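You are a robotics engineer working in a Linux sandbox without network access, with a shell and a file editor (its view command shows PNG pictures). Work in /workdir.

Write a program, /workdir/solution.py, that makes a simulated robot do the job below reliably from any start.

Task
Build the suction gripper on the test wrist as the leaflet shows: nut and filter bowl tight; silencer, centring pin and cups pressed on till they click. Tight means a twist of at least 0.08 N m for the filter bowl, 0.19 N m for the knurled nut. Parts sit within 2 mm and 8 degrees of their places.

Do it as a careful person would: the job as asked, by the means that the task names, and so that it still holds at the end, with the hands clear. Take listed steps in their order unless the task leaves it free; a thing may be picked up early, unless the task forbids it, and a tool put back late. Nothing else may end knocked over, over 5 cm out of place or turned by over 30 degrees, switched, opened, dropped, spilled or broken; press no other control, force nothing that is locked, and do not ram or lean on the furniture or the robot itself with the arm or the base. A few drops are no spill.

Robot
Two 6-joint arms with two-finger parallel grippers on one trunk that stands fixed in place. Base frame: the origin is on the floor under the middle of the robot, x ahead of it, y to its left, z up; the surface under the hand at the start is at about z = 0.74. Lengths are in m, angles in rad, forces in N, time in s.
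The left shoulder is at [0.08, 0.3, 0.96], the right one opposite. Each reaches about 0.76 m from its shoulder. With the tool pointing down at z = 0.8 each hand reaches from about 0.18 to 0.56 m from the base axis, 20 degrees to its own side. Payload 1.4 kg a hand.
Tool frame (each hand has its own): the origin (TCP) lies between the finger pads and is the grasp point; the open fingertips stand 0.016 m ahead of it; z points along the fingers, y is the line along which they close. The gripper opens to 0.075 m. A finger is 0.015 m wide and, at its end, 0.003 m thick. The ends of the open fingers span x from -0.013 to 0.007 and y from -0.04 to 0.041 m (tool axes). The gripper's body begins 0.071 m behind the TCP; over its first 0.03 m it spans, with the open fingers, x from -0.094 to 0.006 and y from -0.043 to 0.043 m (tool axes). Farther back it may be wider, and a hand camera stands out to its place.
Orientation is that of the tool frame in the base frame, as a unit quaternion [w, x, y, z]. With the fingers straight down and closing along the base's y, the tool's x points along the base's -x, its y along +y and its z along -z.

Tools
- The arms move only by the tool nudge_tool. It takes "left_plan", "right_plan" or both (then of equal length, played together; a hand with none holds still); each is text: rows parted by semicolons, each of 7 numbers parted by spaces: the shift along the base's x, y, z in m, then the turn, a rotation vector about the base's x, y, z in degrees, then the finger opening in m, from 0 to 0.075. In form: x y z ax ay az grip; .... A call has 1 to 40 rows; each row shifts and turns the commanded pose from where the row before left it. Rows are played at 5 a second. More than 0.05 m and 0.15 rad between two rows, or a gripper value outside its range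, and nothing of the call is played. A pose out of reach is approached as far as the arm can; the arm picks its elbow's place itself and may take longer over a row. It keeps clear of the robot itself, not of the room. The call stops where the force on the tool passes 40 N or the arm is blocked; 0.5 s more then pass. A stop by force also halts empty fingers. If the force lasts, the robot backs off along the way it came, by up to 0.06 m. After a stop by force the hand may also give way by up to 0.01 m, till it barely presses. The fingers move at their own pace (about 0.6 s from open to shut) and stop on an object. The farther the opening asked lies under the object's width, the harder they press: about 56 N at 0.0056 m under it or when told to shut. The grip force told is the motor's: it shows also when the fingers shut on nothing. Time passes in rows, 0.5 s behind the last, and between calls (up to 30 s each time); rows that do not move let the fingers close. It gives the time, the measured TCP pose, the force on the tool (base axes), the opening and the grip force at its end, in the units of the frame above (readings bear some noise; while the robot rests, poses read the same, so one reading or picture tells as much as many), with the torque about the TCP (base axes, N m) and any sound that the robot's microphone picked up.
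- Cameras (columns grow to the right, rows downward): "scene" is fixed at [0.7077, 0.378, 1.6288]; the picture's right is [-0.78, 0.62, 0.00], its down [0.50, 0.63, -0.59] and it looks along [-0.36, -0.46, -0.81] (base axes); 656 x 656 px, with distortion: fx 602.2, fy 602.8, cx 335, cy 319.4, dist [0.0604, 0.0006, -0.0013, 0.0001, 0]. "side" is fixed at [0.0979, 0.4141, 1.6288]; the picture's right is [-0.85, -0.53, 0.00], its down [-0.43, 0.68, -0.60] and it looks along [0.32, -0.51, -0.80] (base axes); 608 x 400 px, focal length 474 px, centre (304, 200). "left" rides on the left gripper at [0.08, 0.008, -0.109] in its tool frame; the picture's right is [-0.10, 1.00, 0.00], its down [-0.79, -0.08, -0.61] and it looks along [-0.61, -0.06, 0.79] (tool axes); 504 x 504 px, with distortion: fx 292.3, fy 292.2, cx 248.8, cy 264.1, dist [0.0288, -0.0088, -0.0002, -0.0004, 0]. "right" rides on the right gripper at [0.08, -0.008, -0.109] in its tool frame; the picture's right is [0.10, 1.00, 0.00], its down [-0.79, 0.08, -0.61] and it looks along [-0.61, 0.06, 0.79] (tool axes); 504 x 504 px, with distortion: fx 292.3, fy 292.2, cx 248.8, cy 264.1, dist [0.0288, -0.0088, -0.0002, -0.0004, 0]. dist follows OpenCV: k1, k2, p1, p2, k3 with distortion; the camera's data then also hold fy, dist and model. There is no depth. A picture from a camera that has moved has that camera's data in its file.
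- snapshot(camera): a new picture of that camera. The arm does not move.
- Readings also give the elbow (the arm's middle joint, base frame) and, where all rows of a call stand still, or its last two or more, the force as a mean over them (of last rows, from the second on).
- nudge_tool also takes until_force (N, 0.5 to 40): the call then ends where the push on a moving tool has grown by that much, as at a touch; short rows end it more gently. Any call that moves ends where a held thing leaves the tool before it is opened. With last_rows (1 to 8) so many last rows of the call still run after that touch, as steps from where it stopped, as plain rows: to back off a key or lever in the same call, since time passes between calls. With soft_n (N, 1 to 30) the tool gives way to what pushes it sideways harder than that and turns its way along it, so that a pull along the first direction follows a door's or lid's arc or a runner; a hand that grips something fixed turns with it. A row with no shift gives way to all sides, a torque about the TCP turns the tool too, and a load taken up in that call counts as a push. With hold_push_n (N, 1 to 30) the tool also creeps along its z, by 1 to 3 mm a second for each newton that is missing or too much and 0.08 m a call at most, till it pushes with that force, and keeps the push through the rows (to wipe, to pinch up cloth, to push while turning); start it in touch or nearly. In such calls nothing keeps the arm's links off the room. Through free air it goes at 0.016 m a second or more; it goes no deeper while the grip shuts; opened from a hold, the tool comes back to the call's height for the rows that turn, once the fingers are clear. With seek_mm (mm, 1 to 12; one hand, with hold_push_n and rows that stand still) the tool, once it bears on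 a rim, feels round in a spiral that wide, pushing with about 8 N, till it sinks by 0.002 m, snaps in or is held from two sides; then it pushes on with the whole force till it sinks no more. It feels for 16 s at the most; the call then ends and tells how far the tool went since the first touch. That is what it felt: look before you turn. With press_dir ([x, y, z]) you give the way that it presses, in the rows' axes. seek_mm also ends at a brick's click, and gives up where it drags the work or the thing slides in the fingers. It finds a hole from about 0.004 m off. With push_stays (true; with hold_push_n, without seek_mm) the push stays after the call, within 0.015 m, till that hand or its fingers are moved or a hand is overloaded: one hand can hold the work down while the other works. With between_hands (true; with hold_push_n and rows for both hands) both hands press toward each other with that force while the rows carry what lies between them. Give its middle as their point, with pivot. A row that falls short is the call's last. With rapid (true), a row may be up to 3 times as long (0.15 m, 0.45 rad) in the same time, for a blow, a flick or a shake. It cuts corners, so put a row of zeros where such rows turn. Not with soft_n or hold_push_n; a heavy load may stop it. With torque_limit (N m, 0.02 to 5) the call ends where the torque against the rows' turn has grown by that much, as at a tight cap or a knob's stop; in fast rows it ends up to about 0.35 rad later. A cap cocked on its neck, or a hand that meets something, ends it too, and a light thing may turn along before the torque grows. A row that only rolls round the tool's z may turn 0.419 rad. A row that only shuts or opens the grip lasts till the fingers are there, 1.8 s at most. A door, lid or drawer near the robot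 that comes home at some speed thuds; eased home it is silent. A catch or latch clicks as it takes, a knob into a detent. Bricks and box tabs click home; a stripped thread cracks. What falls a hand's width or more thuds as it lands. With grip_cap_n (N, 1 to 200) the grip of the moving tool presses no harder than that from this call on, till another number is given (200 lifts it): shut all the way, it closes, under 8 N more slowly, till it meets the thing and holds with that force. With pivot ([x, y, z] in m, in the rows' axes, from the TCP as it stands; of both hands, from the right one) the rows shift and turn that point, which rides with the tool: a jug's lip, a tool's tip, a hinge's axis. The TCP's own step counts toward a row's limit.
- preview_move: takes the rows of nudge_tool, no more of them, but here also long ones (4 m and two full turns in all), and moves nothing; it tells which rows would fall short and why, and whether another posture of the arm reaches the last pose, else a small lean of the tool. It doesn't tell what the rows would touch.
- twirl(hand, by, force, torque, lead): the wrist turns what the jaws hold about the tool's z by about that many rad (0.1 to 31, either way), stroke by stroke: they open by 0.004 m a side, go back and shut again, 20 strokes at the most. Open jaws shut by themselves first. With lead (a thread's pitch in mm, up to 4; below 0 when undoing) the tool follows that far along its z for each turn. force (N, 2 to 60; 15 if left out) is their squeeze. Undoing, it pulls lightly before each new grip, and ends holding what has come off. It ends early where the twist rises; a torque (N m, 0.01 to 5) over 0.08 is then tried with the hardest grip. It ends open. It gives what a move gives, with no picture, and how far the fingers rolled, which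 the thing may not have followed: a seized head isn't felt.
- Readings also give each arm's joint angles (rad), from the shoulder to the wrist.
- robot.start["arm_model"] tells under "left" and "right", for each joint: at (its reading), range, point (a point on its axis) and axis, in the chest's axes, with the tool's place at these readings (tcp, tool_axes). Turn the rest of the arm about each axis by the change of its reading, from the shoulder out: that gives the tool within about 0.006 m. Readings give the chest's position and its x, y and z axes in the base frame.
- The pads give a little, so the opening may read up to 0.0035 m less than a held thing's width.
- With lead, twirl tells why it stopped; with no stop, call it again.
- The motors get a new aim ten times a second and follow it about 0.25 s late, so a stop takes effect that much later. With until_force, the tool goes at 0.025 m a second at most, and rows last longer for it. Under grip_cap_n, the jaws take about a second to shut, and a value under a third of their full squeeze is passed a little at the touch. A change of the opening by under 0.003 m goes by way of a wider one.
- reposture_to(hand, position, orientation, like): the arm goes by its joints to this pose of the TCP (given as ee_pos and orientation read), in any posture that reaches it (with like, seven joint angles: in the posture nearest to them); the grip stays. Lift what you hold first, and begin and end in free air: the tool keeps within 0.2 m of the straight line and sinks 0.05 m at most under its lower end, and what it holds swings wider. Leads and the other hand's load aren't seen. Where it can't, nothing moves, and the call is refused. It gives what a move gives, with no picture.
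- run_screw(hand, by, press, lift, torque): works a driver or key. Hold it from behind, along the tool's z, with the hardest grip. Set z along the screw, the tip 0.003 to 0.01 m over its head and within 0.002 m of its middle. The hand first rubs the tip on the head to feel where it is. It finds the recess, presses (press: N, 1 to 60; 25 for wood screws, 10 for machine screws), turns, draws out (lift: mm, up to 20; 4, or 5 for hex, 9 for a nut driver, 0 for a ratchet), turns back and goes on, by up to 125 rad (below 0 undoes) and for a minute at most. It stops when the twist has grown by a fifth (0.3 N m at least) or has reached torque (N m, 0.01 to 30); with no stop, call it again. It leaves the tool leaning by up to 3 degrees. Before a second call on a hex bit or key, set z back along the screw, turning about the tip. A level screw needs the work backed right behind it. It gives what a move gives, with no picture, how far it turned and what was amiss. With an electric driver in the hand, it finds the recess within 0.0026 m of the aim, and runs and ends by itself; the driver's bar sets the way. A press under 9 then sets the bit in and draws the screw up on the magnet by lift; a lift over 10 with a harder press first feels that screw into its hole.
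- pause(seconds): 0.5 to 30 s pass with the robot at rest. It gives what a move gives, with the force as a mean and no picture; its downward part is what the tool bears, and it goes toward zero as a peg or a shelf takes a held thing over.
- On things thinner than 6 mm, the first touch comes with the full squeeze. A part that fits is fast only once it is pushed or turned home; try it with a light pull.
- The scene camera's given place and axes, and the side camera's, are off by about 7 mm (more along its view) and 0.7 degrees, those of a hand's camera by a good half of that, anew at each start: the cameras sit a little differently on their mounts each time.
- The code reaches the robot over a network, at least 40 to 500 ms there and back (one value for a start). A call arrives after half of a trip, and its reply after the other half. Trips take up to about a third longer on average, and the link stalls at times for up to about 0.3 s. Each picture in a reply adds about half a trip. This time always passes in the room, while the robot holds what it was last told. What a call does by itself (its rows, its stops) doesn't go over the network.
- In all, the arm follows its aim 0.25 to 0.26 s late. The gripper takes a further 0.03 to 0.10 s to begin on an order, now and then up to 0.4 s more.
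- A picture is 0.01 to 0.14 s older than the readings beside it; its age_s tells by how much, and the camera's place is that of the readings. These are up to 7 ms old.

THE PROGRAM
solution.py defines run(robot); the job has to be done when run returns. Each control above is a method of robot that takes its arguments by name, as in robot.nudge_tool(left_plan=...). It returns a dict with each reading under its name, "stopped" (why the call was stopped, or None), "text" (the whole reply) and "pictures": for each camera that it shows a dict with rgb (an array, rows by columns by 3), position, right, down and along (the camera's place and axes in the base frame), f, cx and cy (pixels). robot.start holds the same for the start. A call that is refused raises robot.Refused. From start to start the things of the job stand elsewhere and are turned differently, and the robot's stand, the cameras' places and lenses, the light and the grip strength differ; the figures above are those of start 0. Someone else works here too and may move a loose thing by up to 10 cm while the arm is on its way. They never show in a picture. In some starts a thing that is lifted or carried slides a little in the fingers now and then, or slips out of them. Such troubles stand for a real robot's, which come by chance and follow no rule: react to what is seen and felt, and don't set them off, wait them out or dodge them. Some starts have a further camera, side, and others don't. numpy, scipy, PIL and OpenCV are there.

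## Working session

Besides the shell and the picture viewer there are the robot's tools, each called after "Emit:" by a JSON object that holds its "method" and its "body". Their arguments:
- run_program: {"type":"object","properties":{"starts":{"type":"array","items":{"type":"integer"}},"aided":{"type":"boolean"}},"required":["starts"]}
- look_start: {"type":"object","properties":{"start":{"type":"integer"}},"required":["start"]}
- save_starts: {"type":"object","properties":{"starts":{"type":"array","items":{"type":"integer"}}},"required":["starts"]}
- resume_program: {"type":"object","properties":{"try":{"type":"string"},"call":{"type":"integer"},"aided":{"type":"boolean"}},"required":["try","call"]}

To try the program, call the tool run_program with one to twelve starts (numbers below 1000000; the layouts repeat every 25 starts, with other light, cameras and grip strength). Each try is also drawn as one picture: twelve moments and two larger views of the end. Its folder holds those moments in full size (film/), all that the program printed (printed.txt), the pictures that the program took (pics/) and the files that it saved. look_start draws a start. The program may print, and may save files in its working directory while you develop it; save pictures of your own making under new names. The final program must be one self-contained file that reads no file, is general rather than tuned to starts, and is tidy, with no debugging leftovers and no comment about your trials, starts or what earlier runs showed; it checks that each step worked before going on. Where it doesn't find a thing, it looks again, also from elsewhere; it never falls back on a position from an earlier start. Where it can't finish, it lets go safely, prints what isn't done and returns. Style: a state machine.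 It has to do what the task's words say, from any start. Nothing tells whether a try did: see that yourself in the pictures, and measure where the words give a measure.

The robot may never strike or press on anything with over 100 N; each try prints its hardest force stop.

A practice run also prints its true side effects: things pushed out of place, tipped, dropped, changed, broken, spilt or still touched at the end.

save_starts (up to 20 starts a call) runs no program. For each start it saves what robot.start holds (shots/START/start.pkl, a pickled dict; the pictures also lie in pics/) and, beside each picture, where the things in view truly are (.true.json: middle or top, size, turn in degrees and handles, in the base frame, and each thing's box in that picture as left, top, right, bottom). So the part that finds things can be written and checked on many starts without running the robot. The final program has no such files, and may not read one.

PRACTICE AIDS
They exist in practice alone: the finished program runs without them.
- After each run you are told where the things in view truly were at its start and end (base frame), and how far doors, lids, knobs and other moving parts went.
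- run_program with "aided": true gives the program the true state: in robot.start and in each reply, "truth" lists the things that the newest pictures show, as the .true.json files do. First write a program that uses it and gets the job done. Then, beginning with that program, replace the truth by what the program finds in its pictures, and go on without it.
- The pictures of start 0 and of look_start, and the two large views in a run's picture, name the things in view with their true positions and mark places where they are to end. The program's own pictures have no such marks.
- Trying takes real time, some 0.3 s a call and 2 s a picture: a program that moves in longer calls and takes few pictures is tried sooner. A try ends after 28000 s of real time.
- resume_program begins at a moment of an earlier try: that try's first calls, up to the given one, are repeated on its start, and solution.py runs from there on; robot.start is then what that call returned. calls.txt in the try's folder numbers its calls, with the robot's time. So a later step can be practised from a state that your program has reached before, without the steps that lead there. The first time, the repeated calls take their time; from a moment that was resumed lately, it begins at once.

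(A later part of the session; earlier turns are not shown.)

```bash
cd /workdir; cat src/70_plan.py; cat dev/awk.py
```

```text
# ---------------------------------------------------------------- planning grasps and ways

PAD = np.array([-1.0, 0.0, 10.0]) * MM
TIPS = np.c_[[FINGER_FAR[0], FINGER_NEAR[0]], [0, 0], [FINGER_Z[0]] * 2] * MM
OVERHANGS = np.array([(-0.102, 0, -0.053, 1), (0.11, 0, -0.097, 1)])
TIP_CLEARANCE = 1.5 * MM
FINGER_GAPS = ((7 * MM, 0.0), (4 * MM, 1.0))
RELEASE_GAP = 3 * MM
HOVER = 0.04
SIGHT = unit(np.array([-0.3, 0.0, 1.0]))
SNAG_REACH = np.r_[0.025, 0.025, 0.2, [14 * DEG] * 3]
LYING_SWAY = 25 * DEG
RELAY_COST, EASY, HARD, FAR_FROM_DONE = 0.3, 2.0, 6.0, 12.0


def grasp_frame(yaw, tilt, height):
    """The tool in a part's frame. With the part upright, the lowest corner of the fingers is at height."""
    axes = rotation(UP * yaw) @ rotation((0, -tilt, 0)) @ DOWNWARD
    return frame(UP * (height - ((TIPS - PAD) @ axes.T)[:, 2].min()) - axes @ PAD, axes)


class Obstacles:
    """What the hand and its load must keep clear of, as things stand now. Things not yet seen may be unseen high.
    Snags are tool poses at which something has gone wrong."""

    def __init__(self, world, wrist, without=(), unseen=0.0, further=(), snags=()):
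        self.table, self.snags = world.table.pose[2, 3] + unseen, snags
        self.bodies = [(body.shape, body.pose) for body in world.things()
                       if body not in without and not isinstance(body.parent, Hand)] + list(further)
        self.middles = np.array([apply(pose, shape.middle) for shape, pose in self.bodies]).reshape(-1, 3)
        self.sizes = np.array([shape.size for shape, _ in self.bodies])
        self.tops = [apply(pose, shape.corners)[:, 2].max() for shape, pose in self.bodies]
        self.wrist = wrist.pose[:3, 3] if wrist else None

    def room(self, points):
        """Distance of points from the neighbouring station and from its power supply, which stands out."""
        if self.wrist is None:
            return 1.0
        x, y, z = (points - self.wrist).T
        supply = np.max([np.abs(x - 0.09) - 0.042, 0.392 - y, z - 0.066], axis=0)
        return min(np.maximum(0.45 - y, z - 0.08).min(), supply.min())

    def gap(self, shape, pose, enough=0.02, floor=0.0):
        """Distance of the shape at this pose from the nearest obstacle. For fingertips the table is lower by floor."""
        corners = apply(pose, shape.corners)
        lowest = corners[:, 2].min()
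        height = (corners[:, 2] + floor * (shape.corners[:, 2] > -0.02)).min() - self.table
        gap = min(enough, height, self.room(corners))
        back = inverse(pose)
        near = shape.distance(apply(back, self.middles)) - self.sizes if self.bodies else []
        for (other, place), top, distance in zip(self.bodies, self.tops, near):
            if distance < gap and lowest - top < gap:
                gap = min(gap, shape.distance(apply(back @ place, other.skin)).min(),
                          other.distance(apply(inverse(place), corners)).min())
        return gap


def way_gap(arm, obstacles, first, last, opening):
    """The least distance from obstacles along a straight joint move; it may be as near as at either end."""
    ends = arm.chain.pose(np.array([first, last]))
    count = int(np.linalg.norm(base_step(*ends) * (1, 1, 1, 0.13, 0.13, 0.13)) / 0.014) + 3
    path = np.linspace(first, last, count)
    gaps = np.minimum(arm.chain.trunk_gap(path) + 0.012, 0.03)
    for k, pose in enumerate(arm.hand.poses_at(path)):
        gaps[k] = obstacles.gap(hand_shape(round(opening / MM)), pose, gaps[k])
        if arm.load:
            gaps[k] = obstacles.gap(arm.load.kind.shape, pose @ arm.load.local, gaps[k])
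    return gaps


def find_way(arm, obstacles, goal, opening):
    """Joint stations that lead to the goal clear of everything, by as short a detour as will do."""
    def detours(joints):
        pose = arm.chain.pose(joints)
        inward = unit((arm.chain.root - pose[:3, 3]) * (1, 1, 0))
        found = [(0.0, joints)]
        for lift, pull in itertools.product((0.03, 0.06, 0.1, 0.14, 0.19, 0.24), (0, 0.025, 0.06, 0.12, 0.2)):
            station, room = arm.chain.solve(shifted(pose, UP * lift + inward * pull))
            if room > JOINT_ROOM:
                found.append((lift + 0.7 * pull, station))
        return found

    @functools.lru_cache(None)
    def shortfall(first, last):
        gaps = way_gap(arm, obstacles, np.array(first), np.array(last), opening)
        wanted = np.full(len(gaps), 0.022)
        ramp = 0.002 * np.arange(len(gaps)) - 0.002
        if first == here:
            wanted = np.minimum(wanted, gaps[0] + ramp)
        if last == there:
            wanted = np.minimum(wanted, gaps[-1] + ramp[::-1])
        return max(0.0, (wanted - gaps).max())

    here, there = tuple(arm.joints), tuple(goal)
    pairs = sorted(itertools.product(detours(arm.joints), detours(goal)), key=lambda pair: pair[0][0] + pair[1][0])
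    best = (np.inf, None)
    for (_, first), (_, second) in pairs:
        stations = list(dict.fromkeys([here, tuple(first), tuple(second), there]))
        legs = list(zip(stations, stations[1:]))
        worst = 0.0
        for leg in legs[:1] + legs[:0:-1]:
            if worst < best[0]:
                worst = max(worst, shortfall(*leg))
        if worst < best[0]:
            best = (worst, [np.array(station) for station in stations[1:]])
        if worst == 0:
            break
    return best


def reach_cost(arm, poses, rise):
    """What it costs the arm to take each tool pose and to rise from it; infinite where it can't."""
    poses = np.asarray(poses)
    joints, room = arm.hand.solve(poses)
    raised = poses.copy()
    raised[..., 2, 3] += rise
    room = np.minimum(room, arm.hand.solve(raised)[1])
    cost = 0.25 * joints[..., 5] ** 2 + 0.5 * (joints[..., 4] - np.pi / 2) ** 2 + 0.04 / np.maximum(room, 0.01)
    cost = cost + 3 * np.maximum(np.abs(joints[..., 0]) - 0.9, 0)
    over_table = ((poses[..., 2, :] @ OVERHANGS.T).min(-1) > TABLE) & (np.abs(poses[..., 2, 1]) < 0.3)
    return np.where((room > JOINT_ROOM + 0.02) & over_table, cost, np.inf)


def best_view(arms, obstacles, point, distance, turn=0.0):
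    """The arm (rather the first) and tool pose for a look at the point, from about turn off the arm's own side."""
    choices = []
    for rank, arm in enumerate(arms):
        bearing = np.arctan2(*(point - arm.chain.root)[1::-1])
        turns, tilts = (grid.ravel() * DEG for grid in np.meshgrid(np.arange(-90, 91, 15), np.arange(-10, 41, 5)))
        poses = np.tile(np.eye(4), (len(turns), 1, 1))
        poses[:, :3, :3] = turn_about(2, bearing + turns) @ turn_about(1, -tilts) @ DOWNWARD
        poses[:, :3, 3] = point - poses[:, :3, :3] @ (arm.mount[:3, 3] + distance * SIGHT)
        costs = reach_cost(arm, poses, 0.0) + ((tilts - 0.25) / 0.3) ** 2 + 3 * (turns - turn) ** 2 + 0.5 * rank
        choices += [(cost, arm, pose) for cost, pose in zip(costs, poses) if cost < np.inf]
    for _, arm, pose in sorted(choices, key=lambda choice: choice[0]):
        if obstacles.gap(hand_shape(round(arm.opening / MM)), pose, 0.03) > 0.02:
            return arm, pose
    return None, None


@functools.lru_cache(None)
def upright_grasps(kind, inverted):
    """Candidate grasps of a part on its foot or on its head, as tool poses in its frame, and their costs."""
    yaws = np.arange(0, 2 * np.pi - 0.1, kind.square or 15 * DEG)
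    base, heights, least_tilt = (kind.flip, [kind.inverted], -40) if inverted else (np.eye(4), kind.heights, -20)
    choices = list(itertools.product(yaws, range(least_tilt, 51, 5), enumerate(heights)))
    return (np.array([base @ grasp_frame(yaw, tilt * DEG, height) for yaw, tilt, (_, height) in choices]),
            np.array([((tilt - 12) / (40 if inverted else 22)) ** 2 + 0.8 * rank for _, tilt, (rank, _) in choices]))


@functools.lru_cache(None)
def awkward_grasps(kind):
    """A wider choice for a part on its foot: the hand may also be twisted, lean to its side or grip the very top."""
    top = kind.shape.corners[np.abs(kind.shape.corners[:, 1]) > 0.45 * kind.width, 2].max()
    yaws, twist = np.arange(0, 2 * np.pi - 0.1, kind.square or 15 * DEG), (10 if kind.square else 5) * DEG
    grasps, costs = [], []
    for lean, tilt in itertools.product(np.arange(-15, 16, 7.5) * DEG, np.arange(-20, 51, 5) * DEG):
        lowest = TIP_CLEARANCE + abs(lean) * (kind.width / 2 + 9 * MM)
        highest = top - 3.5 * MM - abs(lean) * kind.width / 2
        for rank, height in enumerate([np.clip(kind.heights[-1], lowest, highest), highest] * bool(lowest < highest)):
            pivot = (height + top) / 2
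            grasp = frame(UP * pivot, turn_about(0, lean)) @ grasp_frame(0, tilt, height - pivot)
            for yaw, side in itertools.product(yaws, (-1, 0, 1)):
                grasps.append(frame(yaw=yaw + side * twist) @ grasp)
                costs.append(((tilt / DEG - 12) / 22) ** 2 + 0.8 * rank + 6 * (abs(lean) + abs(side) * twist))
    return np.array(grasps), np.array(costs) + HARD


def lying_grasps(kind, pose):
    """Grasps of a round part on its side. The fingers close level, across it or on its ends, just over the table."""
    up, floor = pose[2, :3], apply(pose, kind.shape.corners)[:, 2].min()
    grasps, costs = [], []
    for side, tilt in itertools.product((-1, 1), np.arange(-40, 51, 5) * DEG):
        across = grasp_frame(np.arctan2(-side * up[1], -side * up[0]), tilt + side * lean_of(pose), kind.heights[0])
        axes = pose[:3, :3].T @ grasp_frame(np.arctan2(pose[1, 2], pose[0, 2]) + side * np.pi / 2, tilt, 0)[:3, :3]
        for grasp, extra in ((across, 0.0), (frame(kind.shape.middle * UP - axes @ PAD, axes), 2.0)):
            lack = floor + TIP_CLEARANCE - apply(pose @ grasp, TIPS)[:, 2].min()
            grasps.append(shifted(grasp, max(lack, 0) * up * (1, 1, 0) / (up[:2] @ up[:2])))
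            costs.append(((tilt - 5 * DEG) / (40 * DEG)) ** 2 + extra)
    return np.array(grasps), np.array(costs)


def grasps_of(kind, pose):
    return upright_grasps(kind, pose[2, 2] < 0) if kind.period or abs(pose[2, 2]) > 0.95 else lying_grasps(kind, pose)


def endwise(grasp):
    return abs(grasp[2, 1]) > 0.7


def span(kind, grasp):
    """How far the part holds the fingers apart."""
    return kind.shape.height if endwise(grasp) else kind.width


def slant(kind, grasp):
    """The angle by which the pads meet the part's sides askew."""
    x, y, z = np.abs(grasp[:3, 1])
    return np.arccos(min(1, max(x, y, z) if kind.square else max(np.hypot(x, y), z)))


def holds_of(kind, grasps):
    """The different ways in which the grasps hold a part, and which of them each gives. A round part is spun about its
    axis so that the fingers close along its y or, if they hold its ends, point along its x."""
    yaws = [np.arctan2(-grasp[1, 2], grasp[0, 2]) if endwise(grasp) else np.arctan2(*grasp[:2, 1]) for grasp in grasps]
    spun = grasps if kind.period else np.array([frame(yaw=yaw) for yaw in yaws]) @ grasps
    _, first, which = np.unique(spun.round(5) + 0.0, axis=0, return_index=True, return_inverse=True)
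    return spun[first], which.ravel()


def cheapest(costs, further, limit=np.inf, most=None):
    """The least sum under the limit of a cost and a further one that takes long to find, and its index."""
    best = (limit, None)
    for index in np.argsort(costs)[:most]:
        if costs[index] < best[0] and (cost := costs[index] + further(index)) < best[0]:
            best = (cost, index)
    return best


def alike(kind, pose):
    """The poses that look the same as this one."""
    return np.array([pose @ frame(yaw=yaw) for yaw in np.arange(0, 2 * np.pi - 0.1, kind.period or 15 * DEG)])


def cramp(obstacles, kind, pose, grasp, gap):
    """A cost for how near the hand, opened round a part at this pose, comes to other things; infinite if too near."""
    tool = pose @ grasp
    clear = obstacles.gap(hand_shape(round((span(kind, grasp) + 2 * gap) / MM)), tool, 0.01, 0.012)
    snags = sum(np.linalg.norm(base_step(snag, tool) / SNAG_REACH) < 1 for snag in obstacles.snags)
    return (0.01 - clear) * 150 + 1.5 * snags if clear > 0.001 else np.inf


def shaft(obstacles, tool, opening):
    """A cost for how narrow the way is that leads straight down to a tool pose; infinite if its end is barred."""
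    gaps = [obstacles.gap(hand_shape(round(opening / MM)), shifted(tool, UP * HOVER * k), 0.016)
            for k in (1, 1.7, 2.4, 3.1, 3.8)]
    return (0.016 - min(gaps)) * 100 if gaps[0] > 0.001 else np.inf


class Move:
    """One carry of a part: by which arm, with what grasp and opening, to what pose, and whether that is its seat."""

    def __init__(self, cost=np.inf, arm=None, grasp=None, opening=None, goal=None):
        self.cost, self.arm, self.grasp, self.opening, self.goal = cost, arm, grasp, opening, goal
        self.home = self.awkward = False


class Carry:
    """Plans how to move one part, from the table or as a hand holds it. An awkward grasp only gets it out."""

    def __init__(self, arms, obstacles, part):
        self.arms, self.obstacles, self.kind, self.start = arms, obstacles, part.kind, part.pose
        self.relay_cost = RELAY_COST * (1 + part.relays ** 2)
        self.holder = next((arm for arm in arms if arm.load is part), None)
        self.taking, self.awkward = functools.lru_cache(None)(self.taking), False
        if self.holder:
            self.grasps = inverse(part.local)[None]
            self.costs = [np.array([0.0 if arm is self.holder else np.inf]) for arm in arms]
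        elif self.consider(*grasps_of(part.kind, part.pose))[0] > HARD and stands(part.pose):
            grasps, costs = awkward_grasps(part.kind)
            best, self.awkward = [self.consider(grasps, costs)[1] or 0], True
            self.consider(grasps[best], costs[best])
        self.holds, self.which = holds_of(self.kind, self.grasps)

    def consider(self, grasps, costs):
        """Makes these the grasps to choose from. Gives the cost and the index of the cheapest."""
        self.grasps, self.costs = grasps, [costs + reach_cost(arm, self.start @ grasps, HOVER) for arm in self.arms]
        self.taking.cache_clear()
        self.least, index = self.pick(np.min(self.costs, axis=0))
        return self.least, index

    def taking(self, index):
        """What it costs to get the fingers round the part with a grasp, and their opening."""
        if self.holder:
            return 0.0, None
        grasp = self.grasps[index]
        cost, opening = min((cramp(self.obstacles, self.kind, self.start, grasp, gap) + extra,
                             min(span(self.kind, grasp) + 2 * gap, WIDE_OPEN)) for gap, extra in FINGER_GAPS)
        return cost + (cost < np.inf and shaft(self.obstacles, self.start @ grasp, opening)), opening

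    def pick(self, costs, limit=np.inf):
        return cheapest(costs, lambda index: self.taking(index)[0], limit)

    def placing(self, hold, goals, costs, limit):
        return cheapest(costs, lambda k: cramp(self.obstacles, self.kind, goals[k], hold, RELEASE_GAP), limit, 24)

    def to(self, goals, rise, extras=0.0, limit=np.inf):
        """The cheapest move to one of the goals, each of which costs extras more."""
        options, best = [], Move(limit)
        for arm, costs in zip(self.arms, self.costs):
            able = np.unique(self.which[costs < limit])
            for h, ends in zip(able, extras + reach_cost(arm, goals @ self.holds[able, None], rise)):
                options.append((arm, self.holds[h], np.where(self.which == h, costs, np.inf), ends))
        for arm, hold, starts, ends in sorted(options, key=lambda option: option[2].min() + option[3].min()):
            if starts.min() + ends.min() >= best.cost:
                break
            first, g = self.pick(starts, best.cost - ends.min())
            second, k = (None, None) if g is None else self.placing(hold, goals, ends, best.cost - first)
            if k is not None:
                goal = goals[k] @ hold @ inverse(self.grasps[g])
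                best = Move(first + second, arm, self.grasps[g], self.taking(g)[1], goal)
        return best

    def spots(self, rest):
        """Frames on the table with room for the part, more if it may roll, and a cost for how crowded each is."""
        kind, obstacles, upright = self.kind, self.obstacles, abs(rest[2, 2]) > 0.99
        x, y = (grid.ravel() for grid in np.meshgrid(np.arange(-0.21, 0.03, 0.02), np.arange(-0.32, 0.33, 0.02)))
        spots = np.c_[x, y, 0 * x] + np.r_[obstacles.wrist[:2], obstacles.table]
        gaps = [shape.distance(apply(inverse(pose), spots + UP * 0.005)) for shape, pose in obstacles.bodies]
        gaps += [np.hypot(x, y) - 0.09] + ([] if upright else [x + 0.24, 0.32 - abs(y)])
        clear = np.min(gaps, 0) - (kind.shape.radius if upright else 2 * kind.shape.size)
        free = clear > min(0.012, np.sort(clear)[-3])
        yaws = [0.0] if upright and not kind.period else np.arange(0, (kind.period or 2 * np.pi) - 0.1, 15 * DEG)
        return (np.array([frame(spot, yaw=yaw) for spot in spots[free] for yaw in yaws]),
                np.repeat(25 * np.maximum(0.045 - clear[free], 0), len(yaws)))

    def releases(self, rest):
        """The poses on a spot from which the part sinks into the rest, and their costs. A toppled one may lean."""
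        kind = self.kind
        turns = alike(kind, rest)[::1 if kind.period else 2 if abs(rest[2, 2]) > 0.99 else 12]
        may_lean = self.holds[:, 2, 2].max() > -0.7 and rest[2, 2] > -0.99
        leans = np.unique(np.array([-1, 0, 1]) * may_lean * (kind.sway if stands(rest) else LYING_SWAY))
        poses = [grounded(kind.shape, turn @ frame(axes=turn_about(1, lean))) for turn in turns for lean in leans]
        return np.array(poses), np.tile(0.7 * (leans != 0), len(turns))

    def ranked_stops(self, rest, goals, rise):
        """The best poses to set the part down in, with the cost of the move from there to one of the goals."""
        grasps, costs = grasps_of(self.kind, rest)
        (holds, which), (spots, crowding) = holds_of(self.kind, grasps), self.spots(rest)
        stops, onward, taken = spots @ rest, np.full(len(spots), FAR_FROM_DONE), np.zeros(len(spots), int)
        for arm in self.arms:
            for h, ends in enumerate(reach_cost(arm, goals @ holds[:, None], rise)):
                group = np.flatnonzero(which == h)
                end, k = self.placing(holds[h], goals, ends + costs[group[0]], onward.max())
                for g in group if k is not None else ():
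                    cost = end + reach_cost(arm, stops @ grasps[g], HOVER)
                    onward, taken = np.minimum(onward, cost), np.where(cost < onward, g, taken)
        extras = onward + crowding + self.relay_cost
        keep = np.argsort(extras)[:400]
        if not stands(rest):
            extras[keep] += [min(cramp(self.obstacles, self.kind, stops[k], grasps[taken[k]], 7 * MM), 9) for k in keep]
        releases, costs = self.releases(rest)
        return (spots[keep, None] @ releases).reshape(-1, 4, 4), (extras[keep, None] + costs).ravel()

    def best(self, goals, rise, may_seat):
        """The next move toward one of the goals: straight there, to a stop on the table, or for want of that to one
        where the part lies on its side or stands on its head."""
        move = self.to(goals, rise) if may_seat and not self.awkward else Move()
        move.home = True
        for rest in self.kind.rests:
            if move.cost > EASY:
                stops, extras = self.ranked_stops(rest, goals, rise)
                relay = self.to(stops, HOVER, extras, move.cost)
                move, goals, rise = relay if relay.arm else move, stops[::5], HOVER
            if move.arm:
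                break
        move.awkward = self.awkward
        return move
CAP=250
_aw=awkward_grasps; _RNG=np.random.default_rng(0); _HARD=HARD
class Job(Job):
    """experiment: put parts aside by forced awkward grasps"""
    def tr(self,kind,at):
        T=sorted([t for t in REC.truth if t['name']==kind.name],key=lambda t:np.linalg.norm(t['centre'][:2]-at[:2]))[:1]
        return [((np.array(t['centre'])-at)*1000).round().astype(int).tolist()[:2]+['tilt',t['tilt']] for t in T]
    def choose(self):
        global HARD,awkward_grasps
        d=self.__dict__
        rng=d.setdefault('rng',np.random.default_rng(int(abs(self.robot.start['truth'][0]['centre'][0]*1000+self.robot.start['truth'][1]['yaw']))))
        self.attempts=0; self.early=[]; self.seat=None
        if 'todo' not in d:
            K=[MANIFOLD,KEEPER,COUPLING,EJECTOR,EJECTOR,STEM,STEM,NUT,CUP,CUP,BOWL,SILENCER,PIN,PIN,CARTRIDGE,ELEMENT]
            self.todo=[K[k] for k in rng.permutation(len(K))]; self.cur=None
            self.hard=[p for p in self.loose() if p.sure and Carry(self.arms,self.obstacles(p),p).awkward]
            log('===== RESULT survey',[k.name for k in self.missing()],[p.kind.name for p in self.hard])
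        if not (self.cur and self.cur.known and self.tries<3):
            self.tries=self.setbacks=0; self.snags=[]; self.hints=[]
            if self.hard: self.cur=self.hard.pop(); self.wish=None
            else:
                if not self.todo: return None
                ps=[p for p in self.loose(self.todo.pop(0)) if stands(p.pose) and p.sure]
                if not ps: return self.choose
                self.cur=ps[rng.integers(len(ps))]; self.wish=(rng.choice([0,7.5,15,15])*DEG,rng.random()<.5)
        self.tries+=1; part=self.part=self.cur; kind=part.kind
        if self.wish:
            G,C=_aw(kind); lean=np.abs(np.arcsin(G[:,2,1])); h=np.array([apply(g,TIPS)[:,2].min() for g in G]); sk=np.array([slant(kind,g) for g in G])
            C=C+60*np.abs(lean-self.wish[0])-400*h*(self.wish[1] or not self.wish[0])+30-40*(sk-lean)*(not self.wish[0] or kind is not EJECTOR)
            awkward_grasps=lambda k:(G,C); HARD=-1
        self.move=self.plan(part,False); HARD=_HARD; awkward_grasps=_aw
        if not self.move.arm: log('===== RESULT no plan',kind.name); self.cur=None; return self.choose
        return self.approach
    def pick(self):
        g=self.move.grasp; self.cur=None
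        log('===== RESULT',_nm(self.part),'lean %d tilt %d h %.1f skew %d'%(np.arcsin(g[2,1])/DEG,np.arctan2(-g[2,0],-g[2,2])/DEG,apply(g,TIPS)[:,2].min()/MM,slant(self.part.kind,g)/DEG))
        return super().pick()
    def carry(self):
        r=super().carry(); p=self.part
        log('===== RESULT    held op %+.1f fit %.2f skew %d lean %d'%((self.arm.opening-self.arm.span)/MM,p.fit.support,slant(p.kind,inverse(p.local))/DEG,lean_of(p.pose)/DEG),self.tr(p.kind,apply(p.pose,p.shape.middle*UP))); return r
    def relay(self):
        r=super().relay(); log('===== RESULT    put aside',self.tr(self.part.kind,self.part.pose[:3,3]),round(lean_of(self.part.pose)/DEG)); return r
```

```bash
cd /workdir; cat src/25_parts.py; sed -n 236,250p runs/040_start209/log.txt | cut -c1-220; sed -n 108,116p runs/040_start308/log.txt | cut -c1-220; grep -c . /tmp/w2/out.txt; grep -E "NONE|AWK" /tmp/w2/out.txt; pgrep -fa ways2
```

```text
# ---------------------------------------------------------------- the parts, the fixtures and the hand

MAT = 1.2
DOWNWARD = np.diag([-1.0, 1.0, -1.0])
SQUARE = np.array([(1, 1), (-1, 1), (-1, -1), (1, -1)])
STEM_PLACES = 25.46 * SQUARE
COUPLING_PINS = [(-20, 0), (14, 0)]
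EJECTOR_PINS = [(0, -12), (0, 12)]
FILTER_PLACE, NOZZLE_PLACE, DOWEL_PLACE = (-56, 0), (56, 0), (0, -20)


def wrist_shape(foot):
    plate = SQUARE * (55, 49.85)
    shape = Shape().outline(plate, 7.6).outline(plate, foot, 0.5).prism(plate, 0, 7.6)
    for corner in SQUARE * (47, 41.9):
        shape.turned([(3.9, 7.6, 0), (3.9, 10.9)], corner)
    shape.turned([(33, 7.6), (33, 14.6, 0), (35.1, 14.6), (35.1, 22.8), (35.1, 46.3), (31.4, 46.3, 0), (31.4, 55)])
    shape.turned([(3.93, 55), (3.93, 112.4), (3.93, 142.4, 0), (3.1, 145.2)])
    return shape.turned([(2.83, 55), (2.83, 62.7)], DOWEL_PLACE)


def rack_shape(foot):
    shape = Shape().outline(SQUARE * (100, 17), 15).prism(SQUARE * (100, 17), 0, 16)
    shape.outline(SQUARE * (113, 18), 3, 0.5).prism(SQUARE * (115, 18), 0, 7)
    for k in range(-2, 3):
        shape.ring(5.2, 15, (40 * k, 0), 2)
    return shape


def board_shape(foot):
    """The leaflet's board, which leans back on a stand."""
    low, halfway, top = (np.array([(-211, 0, 2), (211, 0, 2)]) + np.array([0, 0.5, 0.866]) * h for h in (0, 200, 310))
    shape = Shape().line(*low, pitch=3).line(low[0], halfway[0], pitch=3).line(low[1], halfway[1], pitch=3)
    return shape.lump(np.vstack([low, top, low * (1, 1, 0), top * (1, 1, 0)]))


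def coupling_shape(foot):
    shape = Shape().turned([(27.8, foot), (27.8, 12)]).ring(4, 12).ring(3, 12, DOWEL_PLACE)
    for place in COUPLING_PINS:
        shape.turned([(3, 12), (3, 19)], place)
    return shape


def ejector_shape(foot):
    outline = rounded_box(72, 18, 7.9)
    shape = Shape().outline(outline, 22).outline(outline, foot, 0.5).prism(outline, 0, 22)
    shape.ring(3.9, 22).ring(5.9, 22, NOZZLE_PLACE)
    for place in COUPLING_PINS:
        shape.ring(2.95, 22, place)
    for place in EJECTOR_PINS:
        shape.turned([(2.5, 22), (2.5, 29)], place)
    return shape.turned([(11, 22), (11, 27.5), (2.75, 27.5), (2.75, 43.8)], FILTER_PLACE)


def cross_shape(foot, height, bore):
    arc = np.linspace(-np.pi / 4, 3 * np.pi / 4, 11)
    arm = np.vstack([(21.1, 6.96), np.c_[np.cos(arc), np.sin(arc)] * 10 + STEM_PLACES[0], (6.96, 21.1)])
    arms = [arm @ rotation(UP * k * np.pi / 2)[:2, :2].T for k in range(4)]
    shape = Shape().outline(np.vstack(arms), height).outline(np.vstack(arms), foot, 0.5).ring(4, height)
    shape.prism(np.vstack([arm[[0, -1]] for arm in arms]), 0, height)
    for arm, place in zip(arms, STEM_PLACES):
        shape.prism(arm[[0, 1, 3, 5, 7, 9, 11, 12]], 0, height).ring(bore, height, place)
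    return shape


def manifold_shape(foot):
    return cross_shape(foot, 12, 4.9).ring(2.5, 12, EJECTOR_PINS[0]).ring(2.5, 12, EJECTOR_PINS[1])


def round_shape(profile, top_bore=0.0, mouth=0.0, contrast=1.0):
    def build(foot):
        shape = Shape(contrast).turned([(profile[0][0], foot)] + profile)
        if top_bore:
            shape.ring(top_bore, profile[-1][1])
        return shape.ring(mouth, 0, weight=np.clip(12 / mouth, 1, 2.5)) if mouth and not foot else shape
    return build


class Kind:
    """A sort of thing: its model, a point of telling colour, where the pads take it (width, heights), after what turn
    it looks the same (period) and after what turn it can be gripped again (square).

    A round one may also lie on its side, at some leans, or stand on its head, where the pads take it at the height
    given as inverted. Leaning by its sway, it falls back on its foot.
    """

    def __init__(self, name, build, colour, mark, width=0, heights=(), period=0.0, count=1, square=0.0, weight=0.0,
                 leans=(90,), inverted=None):
        self.name, self.period, self.count, self.square, self.weight = name, period, count, square, weight
        self.standing, self.shape = build(MAT).done(), build(0).done()
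        self.colour, self.mark = colour, np.array(mark) * MM
        self.width, self.heights = width * MM, np.array(heights) * MM
        self.flip, self.inverted = frame(UP * self.shape.height, DOWNWARD), inverted and inverted * MM
        self.rests, self.sway = [np.eye(4)], 0.0
        if not period:
            self.rests += [grounded(self.shape, frame(axes=rotation((0, lean * DEG, 0)))) for lean in leans]
            self.rests += [self.flip] * bool(inverted)
            self.sway = np.arctan2(self.shape.walls[0, 2], self.shape.height / 2) / 2

    def settled(self, pose):
        """The pose in which it comes to rest from this one over the table."""
        sinking = min((lean_of(rest) - lean_of(pose) for rest in self.rests), key=abs)
        axes = rotation(unit(np.cross(UP, pose[:3, 2])) * sinking) @ pose[:3, :3]
        return grounded(self.shape, frame(pose[:3, 3], axes))


def grounded(shape, pose):
    return shifted(pose, -UP * apply(pose, shape.corners)[:, 2].min())


WRIST = Kind("test wrist", wrist_shape, "steel", (0, 0, 55), period=2 * np.pi)
RACK = Kind("rack", rack_shape, "steel", (0, 0, 15), period=np.pi)
BOARD = Kind("leaflet", board_shape, "white", (0, 0, 2), period=2 * np.pi)
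COUPLING = Kind("coupling", coupling_shape, "red", (0, 10, 12), 56, [4.5, 2.5, 6.5], 2 * np.pi, weight=1.0)
EJECTOR = Kind("ejector body", ejector_shape, "brass", (-56, 0, 27.5), 36, [6, 11], 2 * np.pi, square=np.pi, weight=3.3)
MANIFOLD = Kind("manifold", manifold_shape, "black", (0, 0, 12), 42.2, [6.3], np.pi, square=np.pi / 2, weight=1.0)
KEEPER = Kind("keeper plate", lambda foot: cross_shape(foot, 8, 6), "brass", (0, 0, 8), 42.2, [1.8], np.pi / 2,
              square=np.pi / 2, weight=1.0)
ELEMENT = Kind("filter element", round_shape([(7.5, 20)], 2.9, 2.9), "white", (0, 0, 9), 15, [6, 11])
CARTRIDGE = Kind("nozzle cartridge", round_shape([(5.5, 24.2, 0), (5.7, 24.2, 2), (5.7, 29.2, 0), (5.3, 29.8)]),
                 "green", (0, 0, 27.5), 11.4, [18])
BOWL = Kind("filter bowl", round_shape([(14.3, 32.7)], mouth=12.3, contrast=0.6), "clear", (0, 0, 16), 28.6, [14],
            inverted=8)
SILENCER = Kind("silencer", round_shape([(9.65, 27.9)], mouth=6.3), "black", (0, 0, 14), 19.3, [11], inverted=6)
STEM = Kind("cup stem", round_shape([(4.6, 10.5, 0), (7.8, 10.5, 0.5), (7.8, 13.6), (5.95, 13.6, 0), (5.95, 35),
                                     (3.46, 35, 0), (3.46, 44.3)]), "steel", (0, 0, 22), 12, [21], count=4, leans=[95])
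NUT = Kind("knurled nut", round_shape([(8.5, 10.8, 0), (12, 10.8), (12, 22)], 4, 4.4), "brass", (0, 0, 11), 24, [10],
           inverted=2)
PIN = Kind("centring pin", round_shape([(7.4, 12.2), (3, 12.2, 0), (3, 20.4, 0), (0.9, 24)], mouth=4.3), "white",
           (0, 0, 9), 14.8, [2.5, 6], leans=[90, 117])
CUP = Kind("suction cup", round_shape([(8, 9.1, 0), (13, 12.4), (9.7, 16, 0), (13.85, 22.4)], mouth=3.5), "blue",
           (0, 0, 14), 27, [8], count=4, leans=[67, 76], inverted=2)
PLAIN_TUBES = {BOWL: 12.3 * MM, SILENCER: 6.3 * MM}
LEDGES = [(WRIST, (0.055, 0.04985), 7.6 * MM), (RACK, (0.113, 0.018), 3.8 * MM), (RACK, (0.1, 0.017), 15 * MM)]
FIXTURES, FACING = [WRIST, RACK, BOARD], -np.pi / 2
PARTS = [COUPLING, EJECTOR, ELEMENT, CARTRIDGE, BOWL, SILENCER, MANIFOLD, STEM, KEEPER, NUT, PIN, CUP]

FINGER_Z = np.array([16, 12, 7, 1, -6, -14, -24, -36, -48, -61.5])
FINGER_FAR = np.array([-4.4, -8.2, -12.7, -17.9, -22.3, -27.5, -33.8, -41.7, -64, -92])
FINGER_NEAR = np.interp(FINGER_Z, [0, 16], [8.3, 6.1])
FINGER_THICK = np.array([2.6, 3, 3.3, 3.6, 4.7, 6.2, 10.5, 15.5, 20.5, 27])


@functools.lru_cache(64)
def hand_shape(opening, camera=True):
    """The gripper in the tool frame, for an opening in mm."""
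    shape = Shape()
    far, near = np.c_[FINGER_FAR, 0 * FINGER_Z, FINGER_Z], np.c_[FINGER_NEAR, FINGER_THICK, FINGER_Z]
    corners = np.stack([far, far + near * (0, 1, 0), near, near * (1, 0, 1)], 1)
    for side in (-1, 1):
        outline = (np.vstack([far[7::-1], near[0] * (1, 0, 1), near[:9]]) + (0, opening / 2, 0)) * (1, side, 1)
        for a, b in zip(outline, outline[1:]):
            shape.line(a, b, pitch=1.5)
        for rows in ([0, 3, 5], [5, 9]):
            shape.lump((corners[rows].reshape(-1, 3) + (0, opening / 2, 0)) * (1, side, 1))
    shape.prism(SQUARE * (51, 46) + (-44, 0), -190, FINGER_Z[-1])
    if camera:
        shape.prism(SQUARE * (21, 20) + (86, 0), -138, -100).prism(SQUARE * (35, 12) + (35, 0), -130, -104)
    return shape.done()
193 274.7     follow set_down 6 r lag [9, 26, 22, -42, 13, 16] F [1.5, 0.8, 7.3] T [0.11, 0.12, -0.09] op 10.3/54  
194 274.7   look stem:+0.58/107/1  6/6 true [0.275, -0.593, 0.762] [0.74, 0.785] yaw 35.0 tilt 2 err [8.4 0.6 0.7]
195 276.1     relax let_go 3 r lag [2, -1, -3, -5, 2, 0] F [0.6, 1.1, 1.6] T [0.0, -0.01, -0.04] op 10.3/55  
196 277.1     set_grip let_go 1 r lag [2, -1, -3, -5, 2, 0] F [-0.5, 0.1, -1.2] T [0.03, 0.03, -0.03] op 18.2/0  
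197 279.1     follow lift 7 r lag [-3, -24, -16, 17, -12, -10] F [-0.5, 0.3, -2.9] T [-0.05, -0.04, 0.07] op 18.2/0  
198 279.1   look stem:+0.59/142/0  7/7 true [0.275, -0.593, 0.762] [0.74, 0.785] yaw 35.0 tilt 0 err [ 7.8 -0.   0.3]
198 279.1 ===== RESULT    put aside [[-8, 0, 'tilt', 0]] 0
199 282.2     follow travel_to 10 r lag [-7, 11, 14, -21, -13, -12] F [-0.7, -0.1, 2.4] T [0.07, 0.05, 0.08] op 41.1/0  
200 282.2   look cup:+0.56/117/0  9/10 leaf:-0.87/33/0 true [0.393, -0.493, 0.751] [0.74, 0.762] yaw -68.0 tilt 0 err [-94.    2.8   0.4]
200 282.2 ===== RESULT cup lean 0 tilt 10 h 18.9 skew 0
201 284.2     follow take 5 r lag [-8, 18, 14, -20, -11, -8] F [-1.0, -1.3, 3.6] T [0.07, 0.0, 0.01] op 41.1/0  
202 284.2   look cup:+0.59/132/1  8/8 true [0.393, -0.493, 0.751] [0.74, 0.762] yaw -68.0 tilt 0 err [-94.    2.8   0.3]
203 286.3     follow take 6 r lag [-8, 19, 10, -14, 10, 8] F [0.1, 0.0, 2.1] T [0.0, 0.08, -0.06] op 41.1/0  
204 286.3   look cup:+0.64/133/0  7/8 stem:-0.22/31/0 true [0.393, -0.493, 0.751] [0.74, 0.762] yaw -68.0 tilt 0 err [-94.    2.8   0.3]
205 287.8     relax grip 3 r lag [-1, 1, -4, 0, 3, 0] F [-2.3, 2.3, 0.0] T [0.01, -0.02, 0.02] op 41.1/0  
98 138.6 # slid body [-0.3 -0.4 -0.1 -1.1 -0.1 -8.8] True
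98 138.6 ===== carry body aside cost 2.4 left psi 14
98 138.6 ===== RESULT    held op -0.0 fit 0.57 skew 1 lean 0 [[-1, 0, 'tilt', 0]]
99 142.6     follow travel_to 13 l lag [4, 8, -31, 12, -14, -17] F [-7.8, 4.9, -2.0] T [0.04, -0.1, 0.04] op 36.0/57  
100 142.6   look body:+0.59/431/0 wris:+0.63/174/0 7/7 true [0.486, 0.036, 0.794] [0.771, 0.817] yaw -105.0 tilt 2 err [ 0.8 -1.2 -0.6]
101 145.0     follow set_down 7 l lag [4, 3, 7, -20, -10, -12] F [-1.1, 0.8, -1.2] T [0.11, 0.01, 0.06] op 36.0/58  
102 145.0   look body:+0.53/431/0 wris:+0.72/92/0 6/6 true [0.483, 0.036, 0.766] [0.744, 0.788] yaw -105.0 tilt 1 err [ 1.2 -1.1 -0.6]
103 147.5     follow set_down 7 l lag [5, 9, 16, -30, 9, 10] F [2.3, 0.4, 4.1] T [-0.04, 0.25, -0.07] op 36.0/57  
104 147.5   look body:+0.53/432/0 wris:+0.72/92/0 5/5 true [0.484, 0.035, 0.762] [0.74, 0.785] yaw -105.0 tilt 1 err [ 1.1 -0.9 -0.4]
100
 19:1 ste> AWK pin> 15s
  7:2 cou> man> cup> ste:NONE[ 0.025 -0.085] pla> 74s
 19:2 ste> pla> cup> AWK pin> 20s
  3:3 ste> cou> [ele [ 0.534 -0.178] r5 to 8 on 13] ele> man> cup:NONE[ 0.295 -0.283] 25s
 19:3 ste> AWK pin> 16s
 19:4 ste> AWK cup> 11s
 24:4 cou> pla> AWK cup> 17s
```

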